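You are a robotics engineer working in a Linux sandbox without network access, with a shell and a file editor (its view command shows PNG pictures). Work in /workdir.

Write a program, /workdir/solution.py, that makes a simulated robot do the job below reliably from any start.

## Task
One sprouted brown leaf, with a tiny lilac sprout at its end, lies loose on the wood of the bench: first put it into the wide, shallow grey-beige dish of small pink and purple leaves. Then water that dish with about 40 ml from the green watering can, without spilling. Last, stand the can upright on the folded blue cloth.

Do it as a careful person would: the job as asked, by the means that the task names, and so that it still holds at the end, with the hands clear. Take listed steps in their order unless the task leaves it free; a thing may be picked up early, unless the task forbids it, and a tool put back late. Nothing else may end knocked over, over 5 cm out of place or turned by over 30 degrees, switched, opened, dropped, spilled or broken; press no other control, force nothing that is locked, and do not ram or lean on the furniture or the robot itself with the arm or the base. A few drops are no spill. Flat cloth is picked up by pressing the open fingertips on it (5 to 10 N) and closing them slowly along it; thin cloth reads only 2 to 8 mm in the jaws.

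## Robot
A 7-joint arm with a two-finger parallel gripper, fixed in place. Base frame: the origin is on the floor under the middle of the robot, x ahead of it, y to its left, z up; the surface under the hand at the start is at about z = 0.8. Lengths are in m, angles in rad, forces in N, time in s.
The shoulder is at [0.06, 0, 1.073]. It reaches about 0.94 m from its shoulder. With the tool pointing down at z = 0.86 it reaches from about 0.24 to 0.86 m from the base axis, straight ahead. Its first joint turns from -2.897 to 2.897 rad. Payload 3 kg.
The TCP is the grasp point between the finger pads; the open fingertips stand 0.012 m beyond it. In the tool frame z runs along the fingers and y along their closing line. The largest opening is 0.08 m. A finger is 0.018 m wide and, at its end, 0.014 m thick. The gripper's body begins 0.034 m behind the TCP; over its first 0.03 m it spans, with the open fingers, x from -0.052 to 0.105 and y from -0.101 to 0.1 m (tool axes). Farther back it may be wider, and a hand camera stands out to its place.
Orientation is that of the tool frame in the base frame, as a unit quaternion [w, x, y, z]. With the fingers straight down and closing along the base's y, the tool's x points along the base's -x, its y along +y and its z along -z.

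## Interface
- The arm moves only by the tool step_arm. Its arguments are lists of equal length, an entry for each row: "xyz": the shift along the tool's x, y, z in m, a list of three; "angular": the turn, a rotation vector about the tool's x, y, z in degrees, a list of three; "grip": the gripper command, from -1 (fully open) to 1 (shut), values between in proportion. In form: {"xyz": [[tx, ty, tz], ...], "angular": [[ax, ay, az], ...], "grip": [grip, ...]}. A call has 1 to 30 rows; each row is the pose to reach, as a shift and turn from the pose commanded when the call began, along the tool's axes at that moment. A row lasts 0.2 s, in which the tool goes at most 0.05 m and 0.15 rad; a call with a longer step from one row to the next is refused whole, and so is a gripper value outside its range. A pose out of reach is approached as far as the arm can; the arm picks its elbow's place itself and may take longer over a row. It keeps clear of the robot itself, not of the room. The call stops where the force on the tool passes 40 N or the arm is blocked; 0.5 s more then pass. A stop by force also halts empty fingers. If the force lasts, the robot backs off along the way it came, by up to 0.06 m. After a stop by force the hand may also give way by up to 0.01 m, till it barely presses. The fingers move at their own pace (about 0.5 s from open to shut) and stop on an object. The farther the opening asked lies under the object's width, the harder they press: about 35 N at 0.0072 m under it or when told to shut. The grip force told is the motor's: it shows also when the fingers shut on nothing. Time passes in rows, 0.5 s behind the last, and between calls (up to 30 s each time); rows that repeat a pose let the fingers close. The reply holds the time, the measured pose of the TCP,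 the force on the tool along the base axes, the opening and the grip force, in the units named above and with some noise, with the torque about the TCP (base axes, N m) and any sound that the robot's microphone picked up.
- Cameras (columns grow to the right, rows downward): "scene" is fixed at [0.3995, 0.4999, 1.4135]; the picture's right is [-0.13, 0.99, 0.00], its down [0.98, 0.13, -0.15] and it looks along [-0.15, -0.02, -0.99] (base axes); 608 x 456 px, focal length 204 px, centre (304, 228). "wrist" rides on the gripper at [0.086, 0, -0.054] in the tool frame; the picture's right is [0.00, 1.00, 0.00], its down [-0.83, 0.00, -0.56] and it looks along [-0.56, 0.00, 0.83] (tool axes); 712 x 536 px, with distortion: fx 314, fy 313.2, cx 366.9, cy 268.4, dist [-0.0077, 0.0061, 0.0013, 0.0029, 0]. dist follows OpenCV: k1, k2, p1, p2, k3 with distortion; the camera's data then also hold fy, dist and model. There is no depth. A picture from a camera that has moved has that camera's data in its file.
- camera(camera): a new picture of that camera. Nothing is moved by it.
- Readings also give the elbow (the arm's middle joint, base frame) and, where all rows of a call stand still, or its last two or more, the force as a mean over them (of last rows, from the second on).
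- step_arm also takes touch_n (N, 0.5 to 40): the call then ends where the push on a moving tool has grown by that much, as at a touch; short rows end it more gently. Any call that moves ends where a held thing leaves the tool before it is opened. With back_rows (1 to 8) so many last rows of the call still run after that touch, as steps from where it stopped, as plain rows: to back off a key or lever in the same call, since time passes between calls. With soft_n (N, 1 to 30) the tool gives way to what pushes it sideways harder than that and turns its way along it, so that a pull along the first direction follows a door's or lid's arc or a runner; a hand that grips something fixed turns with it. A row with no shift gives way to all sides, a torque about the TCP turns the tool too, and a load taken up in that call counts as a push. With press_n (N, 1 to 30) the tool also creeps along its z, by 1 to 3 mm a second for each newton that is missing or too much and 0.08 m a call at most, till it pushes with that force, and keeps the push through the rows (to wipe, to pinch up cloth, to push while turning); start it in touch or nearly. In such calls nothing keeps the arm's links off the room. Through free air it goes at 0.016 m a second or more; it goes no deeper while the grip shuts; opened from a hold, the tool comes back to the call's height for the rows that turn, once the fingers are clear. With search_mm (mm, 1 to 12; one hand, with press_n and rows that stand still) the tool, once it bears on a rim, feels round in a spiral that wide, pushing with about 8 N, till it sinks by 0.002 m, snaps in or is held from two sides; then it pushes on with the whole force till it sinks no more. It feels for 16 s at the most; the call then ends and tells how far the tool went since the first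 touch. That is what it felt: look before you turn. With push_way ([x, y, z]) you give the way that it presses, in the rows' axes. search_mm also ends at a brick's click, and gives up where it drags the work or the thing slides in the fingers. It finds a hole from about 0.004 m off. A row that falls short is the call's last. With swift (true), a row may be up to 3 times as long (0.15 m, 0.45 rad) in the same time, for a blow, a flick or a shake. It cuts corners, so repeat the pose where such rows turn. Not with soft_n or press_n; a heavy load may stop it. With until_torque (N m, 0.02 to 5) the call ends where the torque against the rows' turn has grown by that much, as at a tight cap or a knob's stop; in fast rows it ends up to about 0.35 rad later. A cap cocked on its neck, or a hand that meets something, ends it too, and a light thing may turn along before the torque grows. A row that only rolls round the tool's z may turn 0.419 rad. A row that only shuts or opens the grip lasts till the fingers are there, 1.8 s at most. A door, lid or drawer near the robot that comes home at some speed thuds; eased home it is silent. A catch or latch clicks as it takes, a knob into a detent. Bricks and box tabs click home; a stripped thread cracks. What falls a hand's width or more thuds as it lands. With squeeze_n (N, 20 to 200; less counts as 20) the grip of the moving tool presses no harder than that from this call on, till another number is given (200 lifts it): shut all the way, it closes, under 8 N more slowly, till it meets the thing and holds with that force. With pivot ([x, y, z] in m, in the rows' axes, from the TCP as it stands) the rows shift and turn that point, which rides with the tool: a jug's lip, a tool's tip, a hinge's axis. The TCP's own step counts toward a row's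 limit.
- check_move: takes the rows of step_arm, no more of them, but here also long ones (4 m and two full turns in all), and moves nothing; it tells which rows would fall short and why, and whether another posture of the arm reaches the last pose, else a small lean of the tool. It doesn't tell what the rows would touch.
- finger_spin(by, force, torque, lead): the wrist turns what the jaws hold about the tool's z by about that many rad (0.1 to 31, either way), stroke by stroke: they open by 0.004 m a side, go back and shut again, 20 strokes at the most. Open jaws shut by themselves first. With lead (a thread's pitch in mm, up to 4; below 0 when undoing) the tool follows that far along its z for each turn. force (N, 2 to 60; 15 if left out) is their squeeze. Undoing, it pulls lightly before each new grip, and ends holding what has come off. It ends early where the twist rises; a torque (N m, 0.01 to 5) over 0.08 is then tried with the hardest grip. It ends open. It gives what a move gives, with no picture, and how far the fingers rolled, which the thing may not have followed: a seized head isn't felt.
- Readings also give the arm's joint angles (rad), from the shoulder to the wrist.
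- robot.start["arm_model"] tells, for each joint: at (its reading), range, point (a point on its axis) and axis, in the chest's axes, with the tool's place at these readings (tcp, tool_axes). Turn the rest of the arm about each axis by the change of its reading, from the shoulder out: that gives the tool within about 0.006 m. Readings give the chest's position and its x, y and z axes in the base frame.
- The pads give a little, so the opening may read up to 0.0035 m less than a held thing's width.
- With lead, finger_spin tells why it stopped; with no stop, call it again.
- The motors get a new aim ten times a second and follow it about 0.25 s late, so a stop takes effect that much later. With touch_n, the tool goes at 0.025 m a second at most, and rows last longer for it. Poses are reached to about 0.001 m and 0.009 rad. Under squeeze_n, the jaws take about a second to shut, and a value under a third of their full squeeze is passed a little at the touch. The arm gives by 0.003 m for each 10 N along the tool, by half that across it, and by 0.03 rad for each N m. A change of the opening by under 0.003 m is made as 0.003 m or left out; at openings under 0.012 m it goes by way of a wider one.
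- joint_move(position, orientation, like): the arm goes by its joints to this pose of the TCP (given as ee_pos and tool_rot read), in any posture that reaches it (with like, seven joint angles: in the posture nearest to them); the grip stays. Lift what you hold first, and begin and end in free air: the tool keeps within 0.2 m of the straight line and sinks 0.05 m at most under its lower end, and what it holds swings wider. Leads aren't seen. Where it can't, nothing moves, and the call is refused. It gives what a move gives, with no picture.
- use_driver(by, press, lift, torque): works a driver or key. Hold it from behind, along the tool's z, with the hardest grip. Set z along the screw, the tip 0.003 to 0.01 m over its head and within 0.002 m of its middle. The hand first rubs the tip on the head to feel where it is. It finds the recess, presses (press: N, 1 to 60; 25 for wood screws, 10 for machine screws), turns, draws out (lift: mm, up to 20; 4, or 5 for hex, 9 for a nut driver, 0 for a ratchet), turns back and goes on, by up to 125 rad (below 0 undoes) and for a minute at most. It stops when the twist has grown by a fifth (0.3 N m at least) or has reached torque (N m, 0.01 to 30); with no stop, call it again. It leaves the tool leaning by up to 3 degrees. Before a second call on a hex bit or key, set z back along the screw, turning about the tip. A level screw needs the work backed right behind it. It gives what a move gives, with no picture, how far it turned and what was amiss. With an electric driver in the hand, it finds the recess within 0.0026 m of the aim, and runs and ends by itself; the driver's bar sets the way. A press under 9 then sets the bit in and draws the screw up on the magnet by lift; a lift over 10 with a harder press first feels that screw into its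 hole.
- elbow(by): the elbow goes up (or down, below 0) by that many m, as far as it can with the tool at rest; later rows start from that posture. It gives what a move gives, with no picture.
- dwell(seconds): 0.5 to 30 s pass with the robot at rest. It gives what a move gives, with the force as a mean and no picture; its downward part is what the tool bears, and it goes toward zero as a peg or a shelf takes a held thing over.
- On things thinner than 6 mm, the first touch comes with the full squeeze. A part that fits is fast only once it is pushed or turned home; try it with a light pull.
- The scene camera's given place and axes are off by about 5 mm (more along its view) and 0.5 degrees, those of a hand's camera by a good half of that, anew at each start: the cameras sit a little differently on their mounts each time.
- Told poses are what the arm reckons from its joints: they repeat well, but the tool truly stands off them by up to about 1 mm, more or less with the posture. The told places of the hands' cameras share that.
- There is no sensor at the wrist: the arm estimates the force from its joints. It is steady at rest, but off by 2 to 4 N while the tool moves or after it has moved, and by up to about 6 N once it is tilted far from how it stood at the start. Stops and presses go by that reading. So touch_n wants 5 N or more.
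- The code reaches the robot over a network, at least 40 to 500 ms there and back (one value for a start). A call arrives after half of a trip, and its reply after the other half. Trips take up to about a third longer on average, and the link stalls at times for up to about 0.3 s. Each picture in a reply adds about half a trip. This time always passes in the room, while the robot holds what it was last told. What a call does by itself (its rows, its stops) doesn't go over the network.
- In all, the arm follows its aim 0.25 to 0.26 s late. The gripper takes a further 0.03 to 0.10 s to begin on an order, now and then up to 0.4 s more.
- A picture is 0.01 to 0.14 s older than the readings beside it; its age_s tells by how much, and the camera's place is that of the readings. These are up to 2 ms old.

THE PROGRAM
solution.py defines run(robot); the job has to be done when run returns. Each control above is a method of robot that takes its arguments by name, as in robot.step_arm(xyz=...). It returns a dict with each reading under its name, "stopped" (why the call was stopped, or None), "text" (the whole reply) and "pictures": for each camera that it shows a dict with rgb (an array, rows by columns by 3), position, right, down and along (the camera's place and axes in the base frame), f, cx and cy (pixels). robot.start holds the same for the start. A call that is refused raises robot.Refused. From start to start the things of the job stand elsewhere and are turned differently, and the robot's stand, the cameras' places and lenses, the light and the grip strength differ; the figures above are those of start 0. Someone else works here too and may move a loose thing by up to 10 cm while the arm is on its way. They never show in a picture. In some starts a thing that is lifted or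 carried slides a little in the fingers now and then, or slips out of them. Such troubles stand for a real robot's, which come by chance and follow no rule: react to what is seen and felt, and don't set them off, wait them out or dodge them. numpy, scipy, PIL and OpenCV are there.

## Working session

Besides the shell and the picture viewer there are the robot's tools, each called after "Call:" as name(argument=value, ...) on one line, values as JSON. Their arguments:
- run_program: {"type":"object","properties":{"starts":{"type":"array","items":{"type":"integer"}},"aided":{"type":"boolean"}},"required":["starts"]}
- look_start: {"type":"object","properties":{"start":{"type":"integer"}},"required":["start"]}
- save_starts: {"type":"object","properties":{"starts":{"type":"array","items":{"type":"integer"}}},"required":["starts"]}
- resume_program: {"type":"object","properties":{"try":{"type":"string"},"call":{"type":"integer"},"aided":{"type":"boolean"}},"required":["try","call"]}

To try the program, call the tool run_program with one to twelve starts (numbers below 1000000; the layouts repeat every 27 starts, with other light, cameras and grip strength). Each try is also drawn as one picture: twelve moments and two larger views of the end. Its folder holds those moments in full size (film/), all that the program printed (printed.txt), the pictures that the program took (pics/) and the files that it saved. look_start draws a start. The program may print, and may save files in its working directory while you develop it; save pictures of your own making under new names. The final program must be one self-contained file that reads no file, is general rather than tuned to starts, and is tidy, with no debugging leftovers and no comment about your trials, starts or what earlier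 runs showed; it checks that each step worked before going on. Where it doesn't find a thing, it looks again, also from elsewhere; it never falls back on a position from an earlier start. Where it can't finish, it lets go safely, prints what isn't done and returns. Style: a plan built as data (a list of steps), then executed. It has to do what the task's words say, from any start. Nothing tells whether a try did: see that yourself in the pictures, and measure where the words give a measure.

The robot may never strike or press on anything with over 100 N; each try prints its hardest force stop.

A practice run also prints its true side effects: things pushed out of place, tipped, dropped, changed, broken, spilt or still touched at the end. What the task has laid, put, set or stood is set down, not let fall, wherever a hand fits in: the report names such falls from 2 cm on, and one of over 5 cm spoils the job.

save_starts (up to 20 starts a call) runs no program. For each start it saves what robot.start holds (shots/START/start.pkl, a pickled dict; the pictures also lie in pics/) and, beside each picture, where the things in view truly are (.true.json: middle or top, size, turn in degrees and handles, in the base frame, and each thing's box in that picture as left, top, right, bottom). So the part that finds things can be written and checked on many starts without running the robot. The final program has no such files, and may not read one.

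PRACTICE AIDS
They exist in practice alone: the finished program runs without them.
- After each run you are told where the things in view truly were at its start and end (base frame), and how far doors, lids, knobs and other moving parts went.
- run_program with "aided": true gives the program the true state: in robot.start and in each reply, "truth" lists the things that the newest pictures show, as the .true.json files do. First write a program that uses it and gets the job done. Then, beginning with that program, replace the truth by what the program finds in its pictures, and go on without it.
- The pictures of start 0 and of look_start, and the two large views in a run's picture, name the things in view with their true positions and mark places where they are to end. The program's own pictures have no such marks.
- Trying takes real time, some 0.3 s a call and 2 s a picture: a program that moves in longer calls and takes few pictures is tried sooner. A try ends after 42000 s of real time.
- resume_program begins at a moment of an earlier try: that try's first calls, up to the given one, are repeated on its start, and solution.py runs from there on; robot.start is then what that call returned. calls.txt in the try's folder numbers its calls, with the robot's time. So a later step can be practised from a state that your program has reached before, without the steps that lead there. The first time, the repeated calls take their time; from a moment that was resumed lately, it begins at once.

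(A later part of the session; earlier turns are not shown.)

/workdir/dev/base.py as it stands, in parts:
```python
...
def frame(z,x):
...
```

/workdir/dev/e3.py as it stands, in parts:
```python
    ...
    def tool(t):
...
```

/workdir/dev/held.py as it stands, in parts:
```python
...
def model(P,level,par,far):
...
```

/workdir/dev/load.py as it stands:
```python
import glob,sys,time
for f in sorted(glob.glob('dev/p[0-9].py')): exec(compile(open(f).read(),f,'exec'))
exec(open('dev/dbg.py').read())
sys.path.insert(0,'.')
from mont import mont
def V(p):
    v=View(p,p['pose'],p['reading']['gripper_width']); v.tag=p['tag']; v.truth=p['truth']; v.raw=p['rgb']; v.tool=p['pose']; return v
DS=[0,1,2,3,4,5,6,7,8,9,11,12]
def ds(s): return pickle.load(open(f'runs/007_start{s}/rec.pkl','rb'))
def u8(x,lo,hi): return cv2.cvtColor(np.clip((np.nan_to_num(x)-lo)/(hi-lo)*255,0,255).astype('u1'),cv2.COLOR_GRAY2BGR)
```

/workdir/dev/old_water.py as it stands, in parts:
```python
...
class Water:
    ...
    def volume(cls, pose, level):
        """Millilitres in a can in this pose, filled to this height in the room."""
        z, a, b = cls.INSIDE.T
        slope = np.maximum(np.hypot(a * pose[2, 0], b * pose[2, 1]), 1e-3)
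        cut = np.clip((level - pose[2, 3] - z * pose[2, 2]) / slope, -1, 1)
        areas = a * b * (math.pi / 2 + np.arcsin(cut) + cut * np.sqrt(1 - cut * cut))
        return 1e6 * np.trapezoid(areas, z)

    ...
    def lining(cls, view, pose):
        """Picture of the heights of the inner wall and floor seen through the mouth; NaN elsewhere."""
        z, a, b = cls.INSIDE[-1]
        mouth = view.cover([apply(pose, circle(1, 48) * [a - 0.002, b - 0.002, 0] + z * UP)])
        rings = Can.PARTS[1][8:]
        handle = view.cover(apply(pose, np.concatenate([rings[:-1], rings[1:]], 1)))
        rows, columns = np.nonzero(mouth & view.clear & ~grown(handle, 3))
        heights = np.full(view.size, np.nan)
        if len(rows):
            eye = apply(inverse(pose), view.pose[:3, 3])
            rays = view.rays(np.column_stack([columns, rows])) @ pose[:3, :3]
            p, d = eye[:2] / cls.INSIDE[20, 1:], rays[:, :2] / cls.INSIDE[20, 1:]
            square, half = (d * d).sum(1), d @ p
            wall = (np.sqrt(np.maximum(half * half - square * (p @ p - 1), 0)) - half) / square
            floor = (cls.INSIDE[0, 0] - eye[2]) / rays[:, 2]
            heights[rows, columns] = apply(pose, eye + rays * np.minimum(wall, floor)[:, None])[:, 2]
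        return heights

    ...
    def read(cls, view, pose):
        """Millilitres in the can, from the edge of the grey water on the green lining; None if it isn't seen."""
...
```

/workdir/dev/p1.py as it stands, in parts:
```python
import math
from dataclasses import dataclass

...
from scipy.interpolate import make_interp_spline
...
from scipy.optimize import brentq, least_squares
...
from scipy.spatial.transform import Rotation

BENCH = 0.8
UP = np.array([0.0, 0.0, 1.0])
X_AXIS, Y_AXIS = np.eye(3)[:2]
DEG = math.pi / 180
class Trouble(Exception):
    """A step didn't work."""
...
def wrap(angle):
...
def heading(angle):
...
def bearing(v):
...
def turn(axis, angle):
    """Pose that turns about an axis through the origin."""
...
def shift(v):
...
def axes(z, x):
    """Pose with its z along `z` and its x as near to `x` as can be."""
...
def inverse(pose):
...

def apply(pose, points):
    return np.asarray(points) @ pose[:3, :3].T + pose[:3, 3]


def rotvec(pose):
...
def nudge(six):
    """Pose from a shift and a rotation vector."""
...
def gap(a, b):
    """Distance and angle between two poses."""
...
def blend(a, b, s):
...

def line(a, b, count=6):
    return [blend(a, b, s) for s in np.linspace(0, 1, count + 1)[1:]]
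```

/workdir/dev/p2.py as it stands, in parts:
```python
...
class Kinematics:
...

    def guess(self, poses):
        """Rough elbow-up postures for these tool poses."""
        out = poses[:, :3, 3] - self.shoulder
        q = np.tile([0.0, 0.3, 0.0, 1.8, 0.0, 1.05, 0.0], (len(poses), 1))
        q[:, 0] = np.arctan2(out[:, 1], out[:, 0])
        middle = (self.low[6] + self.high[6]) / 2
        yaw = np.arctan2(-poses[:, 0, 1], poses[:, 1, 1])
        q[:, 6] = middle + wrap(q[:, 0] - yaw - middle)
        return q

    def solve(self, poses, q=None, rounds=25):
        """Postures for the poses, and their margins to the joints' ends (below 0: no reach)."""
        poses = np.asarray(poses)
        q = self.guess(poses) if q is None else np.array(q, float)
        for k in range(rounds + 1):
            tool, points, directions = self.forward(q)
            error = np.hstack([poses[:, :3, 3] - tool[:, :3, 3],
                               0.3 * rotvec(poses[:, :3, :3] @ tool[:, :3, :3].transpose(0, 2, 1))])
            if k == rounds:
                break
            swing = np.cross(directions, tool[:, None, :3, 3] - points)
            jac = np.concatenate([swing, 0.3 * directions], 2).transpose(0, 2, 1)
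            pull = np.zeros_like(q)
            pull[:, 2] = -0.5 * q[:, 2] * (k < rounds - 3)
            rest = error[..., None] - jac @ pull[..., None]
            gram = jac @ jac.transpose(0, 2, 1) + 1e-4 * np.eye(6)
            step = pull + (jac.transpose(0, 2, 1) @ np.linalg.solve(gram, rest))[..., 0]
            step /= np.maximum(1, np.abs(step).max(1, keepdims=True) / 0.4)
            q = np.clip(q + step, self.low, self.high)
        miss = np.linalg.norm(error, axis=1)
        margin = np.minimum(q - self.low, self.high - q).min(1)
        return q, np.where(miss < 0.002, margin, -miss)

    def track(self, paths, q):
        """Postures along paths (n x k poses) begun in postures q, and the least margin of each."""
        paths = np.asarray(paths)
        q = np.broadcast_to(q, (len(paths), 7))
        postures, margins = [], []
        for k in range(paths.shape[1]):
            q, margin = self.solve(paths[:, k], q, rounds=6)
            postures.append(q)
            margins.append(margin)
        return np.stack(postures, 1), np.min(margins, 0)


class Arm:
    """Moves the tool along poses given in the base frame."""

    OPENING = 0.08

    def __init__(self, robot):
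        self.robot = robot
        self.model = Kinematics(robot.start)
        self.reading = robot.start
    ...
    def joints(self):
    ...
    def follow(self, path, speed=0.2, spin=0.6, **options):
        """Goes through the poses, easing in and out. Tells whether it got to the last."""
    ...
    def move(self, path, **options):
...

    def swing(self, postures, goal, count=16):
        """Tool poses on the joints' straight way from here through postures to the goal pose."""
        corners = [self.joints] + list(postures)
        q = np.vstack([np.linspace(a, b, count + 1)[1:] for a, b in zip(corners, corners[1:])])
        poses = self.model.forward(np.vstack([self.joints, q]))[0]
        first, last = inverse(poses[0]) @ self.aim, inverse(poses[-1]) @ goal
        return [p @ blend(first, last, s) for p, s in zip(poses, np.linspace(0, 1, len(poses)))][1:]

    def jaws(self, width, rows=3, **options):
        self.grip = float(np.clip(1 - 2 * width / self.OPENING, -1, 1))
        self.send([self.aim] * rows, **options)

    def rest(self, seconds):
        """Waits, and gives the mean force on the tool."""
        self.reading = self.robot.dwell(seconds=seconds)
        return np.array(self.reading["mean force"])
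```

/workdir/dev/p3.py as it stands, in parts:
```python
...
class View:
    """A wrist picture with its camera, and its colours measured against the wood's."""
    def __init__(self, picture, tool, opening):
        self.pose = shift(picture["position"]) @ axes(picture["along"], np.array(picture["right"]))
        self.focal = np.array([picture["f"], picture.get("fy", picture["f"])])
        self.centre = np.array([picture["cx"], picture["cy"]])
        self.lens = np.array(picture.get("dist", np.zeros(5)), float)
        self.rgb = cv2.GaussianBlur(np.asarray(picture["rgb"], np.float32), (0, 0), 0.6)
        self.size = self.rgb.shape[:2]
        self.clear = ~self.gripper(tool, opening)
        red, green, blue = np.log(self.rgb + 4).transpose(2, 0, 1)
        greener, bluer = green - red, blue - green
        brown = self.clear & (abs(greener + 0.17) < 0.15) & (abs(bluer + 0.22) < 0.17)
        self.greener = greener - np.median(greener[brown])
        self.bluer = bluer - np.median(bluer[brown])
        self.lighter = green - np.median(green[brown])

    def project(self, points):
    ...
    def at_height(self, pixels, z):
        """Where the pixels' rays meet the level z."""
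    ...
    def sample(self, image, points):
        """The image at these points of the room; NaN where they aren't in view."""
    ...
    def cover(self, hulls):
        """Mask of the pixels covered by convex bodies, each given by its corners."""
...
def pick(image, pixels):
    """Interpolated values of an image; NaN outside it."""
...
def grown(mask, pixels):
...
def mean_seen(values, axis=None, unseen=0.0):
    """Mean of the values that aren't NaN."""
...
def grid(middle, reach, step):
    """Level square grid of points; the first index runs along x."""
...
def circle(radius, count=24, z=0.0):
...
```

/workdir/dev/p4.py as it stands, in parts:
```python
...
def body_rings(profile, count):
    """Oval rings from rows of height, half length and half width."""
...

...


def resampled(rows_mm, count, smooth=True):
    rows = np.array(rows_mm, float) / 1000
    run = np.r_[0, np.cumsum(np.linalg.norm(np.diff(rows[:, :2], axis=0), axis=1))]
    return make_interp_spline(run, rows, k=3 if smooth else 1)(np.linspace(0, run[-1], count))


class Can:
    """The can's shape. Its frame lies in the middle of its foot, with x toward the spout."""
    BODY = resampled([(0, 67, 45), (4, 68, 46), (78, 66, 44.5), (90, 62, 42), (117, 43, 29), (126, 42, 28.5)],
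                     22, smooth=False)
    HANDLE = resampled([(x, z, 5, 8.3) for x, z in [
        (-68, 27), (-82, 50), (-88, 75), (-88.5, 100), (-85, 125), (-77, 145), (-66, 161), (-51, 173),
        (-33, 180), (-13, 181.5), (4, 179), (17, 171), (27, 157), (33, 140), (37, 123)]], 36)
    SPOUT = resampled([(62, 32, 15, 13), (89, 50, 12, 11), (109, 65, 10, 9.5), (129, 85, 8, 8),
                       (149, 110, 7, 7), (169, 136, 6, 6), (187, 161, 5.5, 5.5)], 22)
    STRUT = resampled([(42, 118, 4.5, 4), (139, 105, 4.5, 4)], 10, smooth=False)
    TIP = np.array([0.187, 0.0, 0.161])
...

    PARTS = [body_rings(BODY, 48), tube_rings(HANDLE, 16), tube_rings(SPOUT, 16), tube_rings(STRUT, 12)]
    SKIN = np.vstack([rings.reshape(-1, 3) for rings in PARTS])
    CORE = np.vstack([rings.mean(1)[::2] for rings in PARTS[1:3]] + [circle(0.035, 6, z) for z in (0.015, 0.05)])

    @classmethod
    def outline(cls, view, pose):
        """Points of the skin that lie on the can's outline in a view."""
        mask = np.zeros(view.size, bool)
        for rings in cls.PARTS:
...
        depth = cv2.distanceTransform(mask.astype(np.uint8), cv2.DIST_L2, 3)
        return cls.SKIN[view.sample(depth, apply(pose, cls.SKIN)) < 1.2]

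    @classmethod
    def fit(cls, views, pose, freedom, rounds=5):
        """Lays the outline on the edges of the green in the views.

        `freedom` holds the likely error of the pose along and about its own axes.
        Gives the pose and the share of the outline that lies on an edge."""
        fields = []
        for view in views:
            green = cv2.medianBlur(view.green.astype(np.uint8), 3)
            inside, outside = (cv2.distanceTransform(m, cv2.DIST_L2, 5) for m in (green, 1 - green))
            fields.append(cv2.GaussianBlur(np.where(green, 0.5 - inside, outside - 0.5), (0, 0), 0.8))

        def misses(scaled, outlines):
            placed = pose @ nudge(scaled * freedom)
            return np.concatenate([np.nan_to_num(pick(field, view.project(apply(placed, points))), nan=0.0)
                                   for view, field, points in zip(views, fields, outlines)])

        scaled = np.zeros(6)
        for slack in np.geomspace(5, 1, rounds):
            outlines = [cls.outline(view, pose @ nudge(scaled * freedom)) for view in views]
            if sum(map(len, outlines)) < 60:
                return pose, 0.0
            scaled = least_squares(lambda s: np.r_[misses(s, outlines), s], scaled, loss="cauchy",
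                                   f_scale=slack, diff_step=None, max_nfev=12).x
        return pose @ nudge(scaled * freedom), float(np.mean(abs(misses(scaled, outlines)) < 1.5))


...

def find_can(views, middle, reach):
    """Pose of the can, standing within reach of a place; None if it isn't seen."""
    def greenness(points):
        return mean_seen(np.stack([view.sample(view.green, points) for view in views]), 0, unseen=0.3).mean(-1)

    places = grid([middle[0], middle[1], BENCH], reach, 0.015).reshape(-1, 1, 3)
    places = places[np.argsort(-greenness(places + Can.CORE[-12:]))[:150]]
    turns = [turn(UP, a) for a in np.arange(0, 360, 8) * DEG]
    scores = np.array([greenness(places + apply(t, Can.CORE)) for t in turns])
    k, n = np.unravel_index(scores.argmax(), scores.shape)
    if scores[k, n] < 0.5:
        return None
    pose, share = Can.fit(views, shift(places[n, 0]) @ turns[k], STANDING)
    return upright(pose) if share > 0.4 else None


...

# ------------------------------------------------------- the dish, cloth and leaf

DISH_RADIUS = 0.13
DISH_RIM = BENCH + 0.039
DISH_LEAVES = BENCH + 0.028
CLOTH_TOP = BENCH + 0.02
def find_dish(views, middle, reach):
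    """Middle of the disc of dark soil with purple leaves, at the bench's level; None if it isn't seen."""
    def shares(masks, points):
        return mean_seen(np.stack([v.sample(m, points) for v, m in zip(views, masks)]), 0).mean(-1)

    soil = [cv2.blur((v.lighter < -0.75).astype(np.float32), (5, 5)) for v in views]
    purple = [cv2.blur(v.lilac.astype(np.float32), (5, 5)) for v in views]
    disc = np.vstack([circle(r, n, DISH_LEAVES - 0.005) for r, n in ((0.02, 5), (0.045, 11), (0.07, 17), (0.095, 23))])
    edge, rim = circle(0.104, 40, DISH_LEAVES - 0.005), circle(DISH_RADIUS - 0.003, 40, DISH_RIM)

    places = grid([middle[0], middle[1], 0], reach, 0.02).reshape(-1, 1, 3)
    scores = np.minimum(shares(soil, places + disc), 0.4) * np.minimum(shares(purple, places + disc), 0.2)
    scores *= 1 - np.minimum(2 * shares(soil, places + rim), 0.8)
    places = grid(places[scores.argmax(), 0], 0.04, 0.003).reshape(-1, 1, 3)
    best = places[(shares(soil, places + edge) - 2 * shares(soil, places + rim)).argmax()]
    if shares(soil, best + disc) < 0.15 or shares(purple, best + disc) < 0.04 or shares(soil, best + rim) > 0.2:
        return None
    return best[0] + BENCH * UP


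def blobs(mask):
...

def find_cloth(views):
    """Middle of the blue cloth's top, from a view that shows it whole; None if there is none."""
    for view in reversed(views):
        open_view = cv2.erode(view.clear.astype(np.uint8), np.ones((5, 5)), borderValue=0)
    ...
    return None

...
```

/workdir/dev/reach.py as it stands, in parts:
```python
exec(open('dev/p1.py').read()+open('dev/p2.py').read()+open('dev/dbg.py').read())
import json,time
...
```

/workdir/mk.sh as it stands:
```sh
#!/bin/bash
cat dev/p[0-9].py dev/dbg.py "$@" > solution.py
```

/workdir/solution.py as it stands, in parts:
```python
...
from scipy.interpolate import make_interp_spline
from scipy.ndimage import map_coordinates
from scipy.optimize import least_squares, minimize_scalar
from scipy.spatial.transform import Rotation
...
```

View /workdir/v/a.png

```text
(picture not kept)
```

```bash
cd /workdir && mv dev/p5.py dev/old_water.py && cat > dev/p5.py <<'E'

# ------------------------------------------------------------ the can in the hand

class Water:
    """The water in the can."""

    WALL = np.array([0.0644, 0.0439])
    FLOOR = 0.0024
    LIP = np.array([0.187, 0.0, 0.167])

    @classmethod
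    def volume(cls, pose, level):
        """Millilitres in a can in this pose, filled to this height in the room."""
        z = np.linspace(cls.FLOOR, 0.11, 110)
        a, b = (np.interp(z, Can.BODY[:, 0], half - half[2]) + wall for half, wall in zip(Can.BODY.T[1:], cls.WALL))
        slope = np.maximum(np.hypot(a * pose[2, 0], b * pose[2, 1]), 1e-3)
        cut = np.clip((level - pose[2, 3] - z * pose[2, 2]) / slope, -1, 1)
        return 1e6 * np.trapezoid(a * b * (math.pi / 2 + np.arcsin(cut) + cut * np.sqrt(1 - cut * cut)), z)

    @classmethod
    def level(cls, pose, volume):
        return brentq(lambda level: cls.volume(pose, level) - volume, pose[2, 3] - 0.1, pose[2, 3] + 0.2)

    @classmethod
    def onset(cls, volume):
        """The tilt at which this much water reaches the spout's lip."""
        def excess(tilt):
            pose = turn(Y_AXIS, tilt)
            return volume - cls.volume(pose, apply(pose, cls.LIP)[2])
        return brentq(excess, 0, 80 * DEG)

    @classmethod
    def edge(cls, pose, level, ring):
        """Points of the water's edge on the wall and floor, and the way out of the water at each."""
        points = ring * [*cls.WALL, 0]
        points[:, 2] = (level - apply(pose, points)[:, 2]) / pose[2, 2]
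        dry = np.maximum(cls.FLOOR - points[:, 2:], 0)
        uphill = pose[2, :3] * [1, 1, 0]
        points += dry * (UP - uphill * pose[2, 2] / (uphill @ uphill + 1e-9))
        outward = np.where(dry > 0, uphill, ring / [*cls.WALL, 1])
        return points, outward / np.linalg.norm(outward, axis=1, keepdims=True)


class Gauge:
    """Reads how the can hangs and how full it is, from the edges of its neck, its shoulder and the water."""

    RING = circle(1, 120)
    NECK = RING * [0.0386, 0.02745, 0] + [0.00045, 0, 0.1172]
    SHOULDER = body_rings(resampled(1000 * Can.BODY[11:18] + [0, -0.5, 1.07], 24, smooth=False), 120)
    CHANNELS = [[1, -2, 1], [-1, 1, 0], [1, -1.3, 1]]
    PLAY = np.array([0.003, 0.003, 0.003, 0.05, 0.1, 0.03])

    def __init__(self, view, pose, volume):
        self.view = view
        self.first = pose, Water.level(pose, volume) - pose[2, 3]
        change = np.zeros(7)
        for reach in (12, 6, 3, 3):
            self.trace(change, reach)
            change = least_squares(lambda c: np.r_[self.misses(c)[self.found], c], change,
                                   loss="cauchy", f_scale=max(reach / 4, 0.75), max_nfev=10).x
        self.pose, level = self.state(change)
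        _, shoulder, water = np.split(self.found & (abs(self.misses(change)) < 1), 3)
        self.share = min(shoulder.sum() / max(np.split(self.shown, 3)[1].sum(), 20), 1)
        self.volume = Water.volume(self.pose, level) if water.sum() >= 12 else None
        self.count = self.found.sum(), water.sum(), shoulder.sum()

    def state(self, change):
        """The can's pose, turned about its handle, and the water's level."""
        pose, depth = self.first
        pose = pose @ shift(Can.HOLD) @ nudge(change[:6] * self.PLAY) @ shift(-Can.HOLD)
        return pose, pose[2, 3] + depth + 0.02 * change[6]

    def edges(self, change):
        """Points of the three edges in the room, and points just outside them."""
        pose, level = self.state(change)
        water, outward = Water.edge(pose, level, self.RING)
        points = np.vstack([self.NECK, self.shoulder, water])
        return apply(pose, points), apply(pose, points + 0.001 * np.vstack([self.RING, self.RING, outward]))

    def trace(self, change, reach):
        """Seeks each edge within reach pixels across its expected line."""
        view, pose = self.view, self.state(change)[0]
        spread = view.project(apply(pose, self.SHOULDER)) - view.project(apply(pose, 0.085 * UP))
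        self.shoulder = self.SHOULDER[np.linalg.norm(spread, axis=2).argmax(0), np.arange(len(self.RING))]
        points, outside = self.edges(change)
        pixels = view.project(points)
        self.normals = view.project(outside) - pixels
        self.normals /= np.linalg.norm(self.normals, axis=1, keepdims=True)

        (neck, _, water), (neck_pixels, _, water_pixels) = np.split(points, 3), np.split(pixels, 3)
        handle = grown(view.cover(apply(pose, segments(Can.PARTS[1][8:]))), 4)
        self.shown = (pick(handle, pixels) < 0.5) & np.r_[
            pick(grown(~view.cover([water]), 3), neck_pixels) < 0.5,
            (self.RING[:, 0] > -0.2) & (abs(self.shoulder[:, 1]) > 0.02),
            pick(grown(~view.cover([neck]), 4), water_pixels) < 0.5]

        steps = np.arange(-reach - 1.5, reach + 1.51, 0.25)
        lines = np.split(pixels[:, None] + steps[:, None] * self.normals[:, None], 3)
        profiles = np.vstack([pick(view.rgb @ mix, part) for mix, part in zip(self.CHANNELS, lines)])
        falls = np.nan_to_num(profiles[:, :-12] - profiles[:, 12:])
        near_peak = abs(np.arange(falls.shape[1]) - falls.argmax(1)[:, None]) < 12
        weights = np.maximum(falls - falls.max(1, keepdims=True) / 2, 0) * near_peak + 1e-9
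        self.seen = pixels + (weights @ steps[6:-6] / weights.sum(1))[:, None] * self.normals
        self.found = self.shown & (falls.max(1) > 5)

    def misses(self, change):
        return ((self.view.project(self.edges(change)[0]) - self.seen) * self.normals).sum(1)

E
python3 - <<'E'
import re
s=open('dev/p1.py').read()
s=s.replace('import least_squares, minimize_scalar','import brentq, least_squares')
s=s.replace('from scipy.ndimage import map_coordinates','from scipy.ndimage import distance_transform_edt, map_coordinates')
s=s.replace('from scipy.spatial.transform','from scipy.spatial import Delaunay\nfrom scipy.spatial.transform')
open('dev/p1.py','w').write(s)
s=open('dev/p4.py').read()
s=s.replace('''def resampled(''','''def segments(rings):
    """The convex pieces between neighbouring rings."""
    return np.concatenate([rings[:-1], rings[1:]], 1)


def resampled(''')
s=s.replace("np.concatenate([rings[:-1], rings[1:]], 1)))\n        depth","segments(rings)))\n        depth")
s=s.replace("    TIP = np.array([0.187, 0.0, 0.161])\n","    TIP = np.array([0.187, 0.0, 0.161])\n    HOLD = np.array([-0.041, 0.0, 0.177])\n    BALANCE = np.array([0.0, 0.0, 0.180])\n")
open('dev/p4.py','w').write(s)
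E
cat > dev/t4.py <<'E'
exec(open('dev/load.py').read())
np.set_printoptions(precision=1,suppress=True,linewidth=220)
print([ (v,round(Water.onset(v)/DEG,1)) for v in (400,330,257,165,95,40)], Can.BODY[:4])
tl=lambda P:np.degrees(np.arcsin(-P[2,0]))
for f in sorted(glob.glob('runs/00[89]_start*/rec.pkl')):
    d=pickle.load(open(f,'rb')); G=d['G']; o=[f[14:16]]; done=set()
    for k,p in enumerate(d['pics']):
        if p['tag'] not in ('at','shut','lift','t0','t20','t30','b0') or p['tag'] in done: continue
        done.add(p['tag'])
        v=V(p); N=p['pose']@inverse(G); r=[]
        for pv in (0,10):
            t=time.time(); g=Gauge(v,N@shift(Can.HOLD)@turn(Y_AXIS,pv*DEG)@shift(-Can.HOLD),290); dt=time.time()-t
            r.append('%.1f/%.2f/%s'%(tl(g.pose)-tl(N),g.share,'-' if g.volume is None else '%.0f'%g.volume))
        o.append(p['tag']+' '+' '.join(r))
    print(' | '.join(o),'%.2fs'%dt)
E
python3 dev/t4.py
```

```text
[(400, 32.4), (330, 34.1), (257, 36.1), (165, 38.9), (95, 41.8), (40, 45.2)] [[0.  0.1 0. ]
 [0.  0.1 0. ]
 [0.  0.1 0. ]
 [0.  0.1 0. ]]
10 | at -0.6/1.00/320 7.4/0.75/- | shut -0.6/1.00/320 2.2/0.70/278 | lift -0.1/1.00/323 8.3/0.66/- | t0 2.1/1.00/308 10.2/0.73/- | t20 2.3/1.00/324 2.6/1.00/316 | t30 1.9/1.00/333 2.2/1.00/322 | b0 -0.0/1.00/237 0.7/1.00/221 0.07s
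23 | at -1.1/1.00/286 14.3/0.29/- | shut -1.0/1.00/286 -5.6/0.40/139 | lift -1.0/1.00/286 9.1/0.29/- | t0 -0.7/1.00/280 8.3/0.67/- | t20 -0.4/1.00/289 0.6/1.00/258 | t30 -0.2/1.00/291 0.3/1.00/268 | b0 -1.4/1.00/228 9.4/0.77/- 0.06s
3/ | at 0.0/1.00/238 0.4/1.00/231 | shut 0.1/1.00/241 0.6/1.00/228 | lift 0.1/1.00/248 0.5/0.56/- | t0 -0.3/1.00/235 0.0/1.00/- | t20 -0.1/1.00/239 0.1/1.00/232 | t30 0.1/1.00/240 0.1/1.00/240 | b0 -0.4/1.00/164 -0.2/1.00/158 0.07s
11 | at -0.1/1.00/270 4.8/0.64/- | shut -0.2/1.00/270 8.2/0.54/- | lift -0.3/1.00/272 -0.6/1.00/277 | t0 -0.5/1.00/268 5.2/0.64/- | t20 -0.2/1.00/268 3.3/0.64/- | t30 -0.1/1.00/268 6.4/0.70/- | b0 -0.7/1.00/267 6.9/0.56/- 0.07s
13 | at -0.5/1.00/252 0.7/1.00/222 | shut -0.6/1.00/252 0.6/1.00/224 | lift -0.6/1.00/254 0.8/1.00/224 | t0 6.9/1.00/252 7.0/1.00/249 | t20 7.3/1.00/255 7.4/1.00/255 | t30 6.7/1.00/245 6.7/1.00/245 | b0 8.9/1.00/194 9.0/1.00/190 0.06s
17 | at -0.7/1.00/241 7.9/0.69/- | shut -0.6/1.00/241 7.1/0.74/- | lift 0.8/1.00/244 9.6/0.66/- | t0 -14.9/0.10/- 13.2/1.00/- | t20 13.7/1.00/242 13.6/1.00/241 | t30 11.8/1.00/148 11.7/1.00/137 | b0 11.4/1.00/96 11.4/1.00/95 0.06s
18 | at -0.5/1.00/294 18.3/0.67/- | shut -0.4/1.00/294 8.1/0.75/- | lift -0.4/1.00/295 19.7/0.51/- | t0 7.4/1.00/295 7.4/1.00/295 | t20 7.7/1.00/302 7.7/1.00/302 | t30 7.2/1.00/285 7.2/1.00/285 | b0 6.0/1.00/203 6.1/1.00/202 0.06s
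19 | at -0.4/1.00/315 0.3/1.00/302 | shut -0.5/1.00/312 0.4/1.00/301 | lift -0.4/1.00/309 0.4/1.00/299 | t0 -0.3/1.00/306 11.9/0.51/- | t20 0.0/1.00/313 0.5/1.00/300 | t30 0.1/1.00/329 0.6/1.00/314 | b0 -0.3/1.00/308 9.0/0.58/- 0.07s
25 | at -0.7/1.00/274 4.0/0.64/- | shut -0.7/1.00/277 14.3/0.75/- | lift -0.8/1.00/277 0.3/1.00/257 | t0 -0.5/1.00/272 9.2/0.69/- | t20 -0.4/1.00/277 0.4/1.00/256 | t30 -0.3/1.00/282 0.1/1.00/270 | b0 -0.6/1.00/188 8.0/0.48/- 0.07s
26 | at -0.2/1.00/321 0.0/1.00/319 | shut -0.1/1.00/322 0.1/1.00/319 | lift 11.4/1.00/- 9.4/1.00/- | t0 7.6/0.28/- 9.8/1.00/- | t20 10.1/1.00/325 9.9/1.00/329 | t30 3.4/1.00/318 3.4/1.00/317 | b0 -0.4/1.00/234 -0.3/1.00/- 0.07s
5/ | at -0.7/1.00/249 4.2/0.72/- | shut -0.7/1.00/250 4.9/0.74/138 | lift -0.5/1.00/251 6.5/0.72/131 | t0 -0.0/1.00/252 0.7/1.00/237 | t20 0.1/1.00/254 0.6/1.00/241 | t30 0.5/1.00/258 0.8/1.00/250 | b0 -1.4/1.00/178 -0.9/1.00/168 0.07s
6/ | at -0.7/1.00/283 10.0/0.72/- | shut -0.4/1.00/284 11.2/0.62/- | lift 0.0/1.00/285 7.4/0.42/- | t0 3.2/1.00/283 3.4/1.00/277 | t20 3.4/1.00/287 3.5/1.00/283 | t30 3.2/0.98/286 3.2/0.96/284 | b0 1.4/1.00/208 1.6/1.00/204 0.07s
```

```bash
cd /workdir && cat > dev/t4.py <<'E'
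exec(open('dev/load.py').read())
np.set_printoptions(precision=1,suppress=True,linewidth=220)
tl=lambda P:np.degrees(np.arcsin(-P[2,0]))
for f in sorted(glob.glob('runs/00[89]_start*/rec.pkl')):
    d=pickle.load(open(f,'rb')); G=d['G']; o=[f[14:16]]; done=set()
    for k,p in list(enumerate(d['pics']))[::-1]:
        if p['tag'] not in ('lift','t20','b30') or p['tag'] in done: continue
        done.add(p['tag'])
        v=V(p); N=p['pose']@inverse(G); r=[]
        for V0 in (80,180,290,400):
            for pv in (0,6,-6,12,18):
                g=Gauge(v,N@shift(Can.HOLD)@turn(Y_AXIS,pv*DEG)@shift(-Can.HOLD),V0)
                if g.share>0.85: break
            else: r.append('X'); continue
            s=[]
            for i in range(3):
                s.append('-' if g.volume is None else '%.0f'%g.volume); c=g.count[1]
                g=Gauge(v,g.pose,g.volume or V0)
            r.append('/'.join(s)+'(%d)'%c)
        o.append(p['tag']+' '+' '.join(r))
    print('\n   '.join(o))
E
python3 dev/t4.py
```

```text
10
   t20 324/323/323(21) 324/323/323(21) 324/323/323(21) 324/323/323(21)
   lift 323/323/322(19) 323/322/322(19) 323/323/323(19) 323/323/323(19)
23
   t20 290/287/288(22) 289/288/288(22) 289/288/288(22) 289/287/288(22)
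   lift 286/286/286(21) 286/286/286(22) 286/286/286(22) 286/286/286(22)
3/
   t20 239/239/239(24) 239/239/239(24) 239/239/239(24) 239/239/239(24)
   lift 247/248/248(22) 247/248/248(22) 248/248/248(22) 248/248/248(22)
11
   b30 274/266/266(24) 267/266/266(22) 267/266/266(23) 267/266/266(23)
   t20 270/266/266(21) 267/266/266(21) 268/266/266(21) 256/260/261(22)
   lift 259/264/265(20) 272/271/271(21) 272/271/271(21) 272/271/271(21)
13
   b30 -/185/185(27) 185/185/185(28) 186/185/185(27) 185/185/185(28)
   t20 254/255/255(20) 255/255/255(20) 255/255/255(20) 256/255/255(20)
   lift 253/254/253(23) 254/254/254(23) 254/254/254(23) 253/253/253(23)
17
   b30 -/75/75(35) 77/75/75(35) 76/75/75(35) -/-/-(1)
   t20 -/241/241(18) 244/241/241(18) 242/241/241(18) -/241/241(18)
   lift 244/243/243(24) 244/243/243(23) 244/243/243(23) 244/243/243(23)
18
   b30 195/196/196(26) 196/196/196(27) 202/196/196(27) 203/196/196(27)
   t20 302/301/301(18) 302/301/301(18) 302/301/301(18) 303/301/301(18)
   lift 295/293/293(21) 294/293/293(21) 295/294/293(21) 295/294/293(21)
19
   b30 320/319/318(21) 321/319/318(21) 321/319/318(21) 321/319/318(21)
   t20 314/312/311(22) 313/312/312(22) 313/312/312(22) 314/312/312(22)
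   lift 314/312/311(21) 307/308/310(22) 309/309/310(22) 314/312/311(21)
25
   b30 185/185/185(25) 186/186/186(24) 185/185/185(25) 186/186/186(25)
   t20 278/276/276(23) 277/276/276(23) 277/276/276(23) 278/276/276(23)
   lift 277/276/276(21) 277/276/276(22) 277/276/276(22) 277/276/276(22)
26
   b30 235/237/237(23) 236/237/237(23) 236/237/237(23) 235/236/237(23)
   t20 -/-/-(2) 297/329/331(16) 325/330/331(16) -/330/331(16)
   lift -/148/-(0) 205/-/-(5) -/-/-(6) -/-/-(0)
5/
   b30 174/174/174(23) 174/174/174(24) 174/174/174(24) 174/174/174(24)
   t20 254/254/254(22) 253/254/254(22) 254/254/254(22) 254/254/254(22)
   lift 251/251/251(24) 251/251/251(24) 251/251/251(24) 251/251/251(24)
6/
   b30 207/207/207(25) 207/207/207(25) 207/207/207(25) 207/207/207(25)
   t20 286/286/286(22) 287/286/286(22) 287/286/286(22) 287/286/286(22)
   lift 284/283/283(23) 284/284/284(23) 285/284/284(23) 284/283/283(24)
```

```bash
cd /workdir && python3 - <<'E'
s=open('dev/p5.py').read()
s=s.replace("        self.count = self.found.sum(), water.sum(), shoulder.sum()\n","")
s=s.replace("self.share = min(shoulder.sum() / max(np.split(self.shown, 3)[1].sum(), 20), 1)","self.fits = shoulder.sum() > 0.85 * max(np.split(self.shown, 3)[1].sum(), 20)")
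s=s.rstrip('\n')+'''

    @classmethod
    def read(cls, view, pose, volume):
        """A settled reading of a can that may have swung in the jaws; None if its edges aren't found."""
        for swing in (0, 6, -6, 12, -12, 18):
            reading = cls(view, pose @ about(Can.HOLD, turn(Y_AXIS, swing * DEG)), volume)
            if reading.fits:
                for _ in range(2):
                    reading = cls(view, reading.pose, reading.volume or volume)
                return reading
        return None

'''
s=s.replace("pose = pose @ shift(Can.HOLD) @ nudge(change[:6] * self.PLAY) @ shift(-Can.HOLD)","pose = pose @ about(Can.HOLD, nudge(change[:6] * self.PLAY))")
open('dev/p5.py','w').write(s)

s=open('dev/p1.py').read()
s=s.replace('''def apply(pose''','''def about(point, pose):
    """The same turn, made about a point."""
    return shift(point) @ pose @ shift(-np.asarray(point))


def apply(pose''')
s=s.replace('''def line(a, b, count=6):
    return [blend(a, b, s) for s in np.linspace(0, 1, count + 1)[1:]]
''','''def apart(a, b):
    """Level distance between two poses."""
    return math.dist(a[:2, 3], b[:2, 3])


def upright(pose, z):
    """Pose with the same place and heading, standing at the level z."""
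    return shift([pose[0, 3], pose[1, 3], z]) @ turn(UP, bearing(pose[:3, 0]))


def tilt_of(pose):
    """How far the pose's x dips under the level."""
    return math.asin(-pose[2, 0])


DOWN = axes(-UP, -X_AXIS)
''')
open('dev/p1.py','w').write(s)

s=open('dev/p2.py').read()
a=s.index("    def guess("); b=s.index("    def solve(")
s=s[:a]+'''    def postures(self, poses):
        """Elbow-up postures for these tool poses, with the last joint wound the better way."""
        out = poses[:, :3, 3] - self.shoulder
        q = np.tile([0.0, 0.3, 0.0, 1.8, 0.0, 1.05, 0.0], (2, len(poses), 1))
        q[..., 0] = np.arctan2(out[:, 1], out[:, 0])
        middle = (self.low[6] + self.high[6]) / 2
        roll = wrap(q[0, :, 0] - np.arctan2(-poses[:, 0, 1], poses[:, 1, 1]) - middle)
        q[..., 6] = middle + np.array([roll, roll - 2 * math.pi * np.sign(roll)])
        (first, margin), (second, other) = (self.solve(poses, np.clip(g, self.low, self.high), 20) for g in q)
        return np.where((other > margin + 0.05)[:, None], second, first)

'''+s[b:]
s=s.replace('''    def solve(self, poses, q=None, rounds=25):
        """Postures for the poses, and their margins to the joints' ends (below 0: no reach)."""
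        poses = np.asarray(poses)
        q = self.guess(poses) if q is None else np.array(q, float)
''','''    def solve(self, poses, q, rounds):
        """Postures near q for the poses, and their margins to the joints' ends (below 0: no reach)."""
''')
a=s.index("    def track("); b=s.index("class Arm")
s=s[:a]+'''    def margins(self, paths, q):
        """The least margin along each of the paths (n x k poses), begun in the postures q."""
        q, least = np.broadcast_to(q, (len(paths), 7)), np.inf
        for k in range(paths.shape[1]):
            q, margin = self.solve(paths[:, k], q, 7)
            least = np.minimum(least, margin)
        return least


'''+s[b:]
a=s.index("    def swing("); b=s.index("    def jaws(")
s=s[:a]+s[b:]
s=s.replace('''        """Waits, and gives the mean force on the tool."""
        self.reading = self.robot.dwell(seconds=seconds)
        return np.array(self.reading["mean force"])
''','''        self.reading = self.robot.dwell(seconds=seconds)
''')
open('dev/p2.py','w').write(s)

s=open('dev/p4.py').read()
s=s.replace('''    @classmethod
    def outline(cls, view, pose):
        """Points of the skin that lie on the can's outline in a view."""
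        mask = np.zeros(view.size, bool)
        for rings in cls.PARTS:
            mask |= view.cover(apply(pose, segments(rings)))
        depth = cv2.distanceTransform(mask.astype(np.uint8), cv2.DIST_L2, 3)
''','''    @classmethod
    def mask(cls, view, pose):
        return np.any([view.cover(apply(pose, segments(rings))) for rings in cls.PARTS], 0)

    @classmethod
    def outline(cls, view, pose):
        """Points of the skin that lie on the can's outline in a view."""
        depth = cv2.distanceTransform(cls.mask(view, pose).astype(np.uint8), cv2.DIST_L2, 3)
''')
s=s.replace('''    def fit(cls, views, pose, freedom, rounds=5):
        """Lays the outline on the edges of the green in the views.

        `freedom` holds the likely error of the pose along and about its own axes.
        Gives the pose and the share of the outline that lies on an edge."""
''','''    def fit(cls, views, pose):
        """Pose of a standing can near this one, with its outline on the green's edges; None if none fits."""
        freedom = np.array([0.02, 0.02, 0.0002, 0.0003, 0.0003, 0.3])
''')
s=s.replace("np.geomspace(5, 1, rounds)","np.geomspace(5, 1, 5)").replace("                return pose, 0.0\n","                return None\n").replace("diff_step=None, ","")
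a=s.index("        return pose @ nudge(scaled * freedom), float"); b=s.index("def find_can")
s=s[:a]+'''        cls.share = np.mean(abs(misses(scaled, outlines)) < 1.5)
        if cls.share < 0.4:
            return None
        return upright(pose @ nudge(scaled * freedom), pose[2, 3])


'''+s[b:]
s=s.replace("places = grid([middle[0], middle[1], BENCH], reach, 0.015)","places = grid(middle, reach, 0.015)")
a=s.index("    if scores[k, n] < 0.5:"); b=s.index("# ------------------------------------------------------- the dish")
s=s[:a]+'''    return Can.fit(views, shift(places[n, 0]) @ turns[k]) if scores[k, n] > 0.5 else None


'''+s[b:]
s=s.replace('''    if shares(soil, best + disc) < 0.15 or shares(purple, best + disc) < 0.04 or shares(soil, best + rim) > 0.2:
        return None
    return best[0] + BENCH * UP
''','''    in_view = np.isfinite([v.sample(v.lighter, best + rim) for v in views]).any(0).mean()
    if in_view < 0.85 or shares(soil, best + rim) > 0.2:
        return None
    if shares(soil, best + disc) < 0.15 or shares(purple, best + disc) < 0.04:
        return None
    return shift(best[0] + BENCH * UP)
''')
a=s.index("def find_cloth")
s=s[:a]+'''def find_cloth(views, middle, reach):
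    """Middle of the blue cloth's top, from a view that shows it whole; None if there is none."""
    for view in reversed(views):
        open_view = cv2.erode(view.clear.astype(np.uint8), np.ones((5, 5)), borderValue=0)
        blue = cv2.morphologyEx(view.blue.astype(np.uint8), cv2.MORPH_OPEN, np.ones((5, 5))) > 0
        for pixels in blobs(grown(blue, 20)):
            pixels = pixels[blue[pixels[:, 1], pixels[:, 0]]]
            if len(pixels) > 800 and open_view[pixels[:, 1], pixels[:, 0]].all():
                top = view.at_height(pixels, CLOTH_TOP - 0.005)[:, :2]
                centre, sides, _ = cv2.minAreaRect(top.astype(np.float32))
                if 0.12 < min(sides) and max(sides) < 0.24 and math.dist(centre, middle[:2]) < reach:
                    return shift([*centre, CLOTH_TOP])
    return None


def find_leaf(views, middle, reach, dish):
    """Pose of the leaf outside the dish: the middle of its blade, with x pointing away from its sprout."""
    blade = grid([0.025, 0, 0.004], 0.012, 0.002).reshape(-1, 3)
    blade = blade[np.linalg.norm(blade - blade.mean(0), axis=1) < 0.0121]
    angles = np.arange(0, 360, 4) * DEG
    blades = np.array([apply(turn(UP, a), blade) for a in angles])
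    best, best_score = None, 0.025
    for view in views:
        pink = np.clip(cv2.GaussianBlur(view.bluer - view.greener, (0, 0), 1.0), -0.1, 0.2)
        wood = view.wood
        for pixels in blobs(view.lilac & view.clear):
            sprout = view.at_height(pixels.mean(0), BENCH + 0.006)[0]
            distance = math.dist(sprout, view.pose[:3, 3])
            size = math.sqrt(len(pixels)) * distance / view.focal[0]
            if not (0.006 < size < 0.022 and distance < 0.8):
                continue
            if math.dist(sprout[:2], middle[:2]) > reach or apart(shift(sprout), dish) < DISH_RADIUS:
                continue
            alone = mean_seen(view.sample(view.bluer > 0.2, sprout + circle(0.018, 48))) < 0.04
            if not alone or mean_seen(view.sample(wood, sprout + circle(0.055, 32))) < 0.5:
                continue
            tint = mean_seen(view.sample(pink, sprout + blades), 1)
            if tint.max() - np.median(tint) > best_score:
                best_score = tint.max() - np.median(tint)
                weights = np.maximum(tint - tint.max() + best_score / 2, 0)
                way = bearing([weights @ np.cos(angles), weights @ np.sin(angles)])
                best = upright(shift(sprout + 0.026 * heading(way)) @ turn(UP, way), BENCH)
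    return best

'''
open('dev/p4.py','w').write(s)

s=open('dev/p3.py').read()
s=s.replace('''        self.greener = greener - np''','''        brown = brown if brown.sum() > 1000 else self.clear
        self.greener = greener - np''')
open('dev/p3.py','w').write(s)
E
cat > dev/p6.py <<'E'

# -------------------------------------------------------------- room and routes

class Room:
    """What stands where, and which ways are open to the hand."""

    REACH, CELL = 1.2, 0.01
    TALL = BENCH + 0.2    # taken as the height of everything that isn't seen to be bare wood
    POLE = np.array([-0.13, 0.16])
    HAND = np.array([[[-0.010, 0.040, -0.034], [0.010, 0.060, 0.012]],
                     [[-0.010, -0.060, -0.034], [0.010, -0.040, 0.012]],
                     [[-0.052, -0.101, -0.064], [0.105, 0.101, -0.034]],
                     [[-0.060, -0.105, -0.140], [0.125, 0.105, -0.064]],
                     [[-0.070, -0.070, -0.300], [0.070, 0.070, -0.140]]])
    HAND_POINTS = HAND[:, :1] + np.diff(HAND, axis=1) * list(product((0, 0.5, 1), (0, 0.5, 1), (0, 1)))
    CAN_POINTS = Can.SKIN[np.linspace(0, len(Can.SKIN) - 1, 12 * 18).astype(int)].reshape(12, 18, 3)
    FOOTPRINTS = {"dish": DISH_RADIUS + 0.02, "cloth": 0.13, "can": 0.09, "leaf": 0.04}

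    def __init__(self, arm):
        self.arm = arm
        self.foot = np.array([*arm.model.shoulder[:2], BENCH])
        self.cells = grid(self.foot, self.REACH, self.CELL)
        self.bare = np.zeros(self.cells.shape[:2], bool)
        self.places = {}
        self.on_bench = []

    def add(self, view):
        near = np.linalg.norm(self.cells - view.pose[:3, 3], axis=2) < 1.1
        self.bare |= near & (view.sample(view.wood, self.cells) > 0.9)

    def note(self, name, place):
        self.places[name] = place
        self.on_bench.extend(apply(place, circle(0.02, 4))[:, :2])
        self.bare |= np.linalg.norm((self.cells - place[:3, 3])[..., :2], axis=2) < self.FOOTPRINTS[name]

    def bare_around(self, points):
        """Level distance from the points to the nearest unknown thing; below 0 over it."""
        bare = cv2.medianBlur(self.bare.astype(np.uint8), 5) > 0
        field = self.CELL * (distance_transform_edt(bare) - distance_transform_edt(~bare))
        return np.nan_to_num(pick(field, ((points - self.cells[0, 0]) / self.CELL)[..., 1::-1]))

    def crowding(self, tools, grip):
        """By how much the hand, and a can held in this grip, come too near to things at these poses."""
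        parts = self.HAND_POINTS if grip is None else np.vstack([self.HAND_POINTS,
                                                                 apply(inverse(grip), self.CAN_POINTS)])
        points = np.einsum("nij,pkj->npki", tools[:, :3, :3], parts) + tools[:, None, None, :3, 3]
        posts = [(self.foot[:2], 0.12, 2.0), (self.POLE, 0.04, 2.0)]
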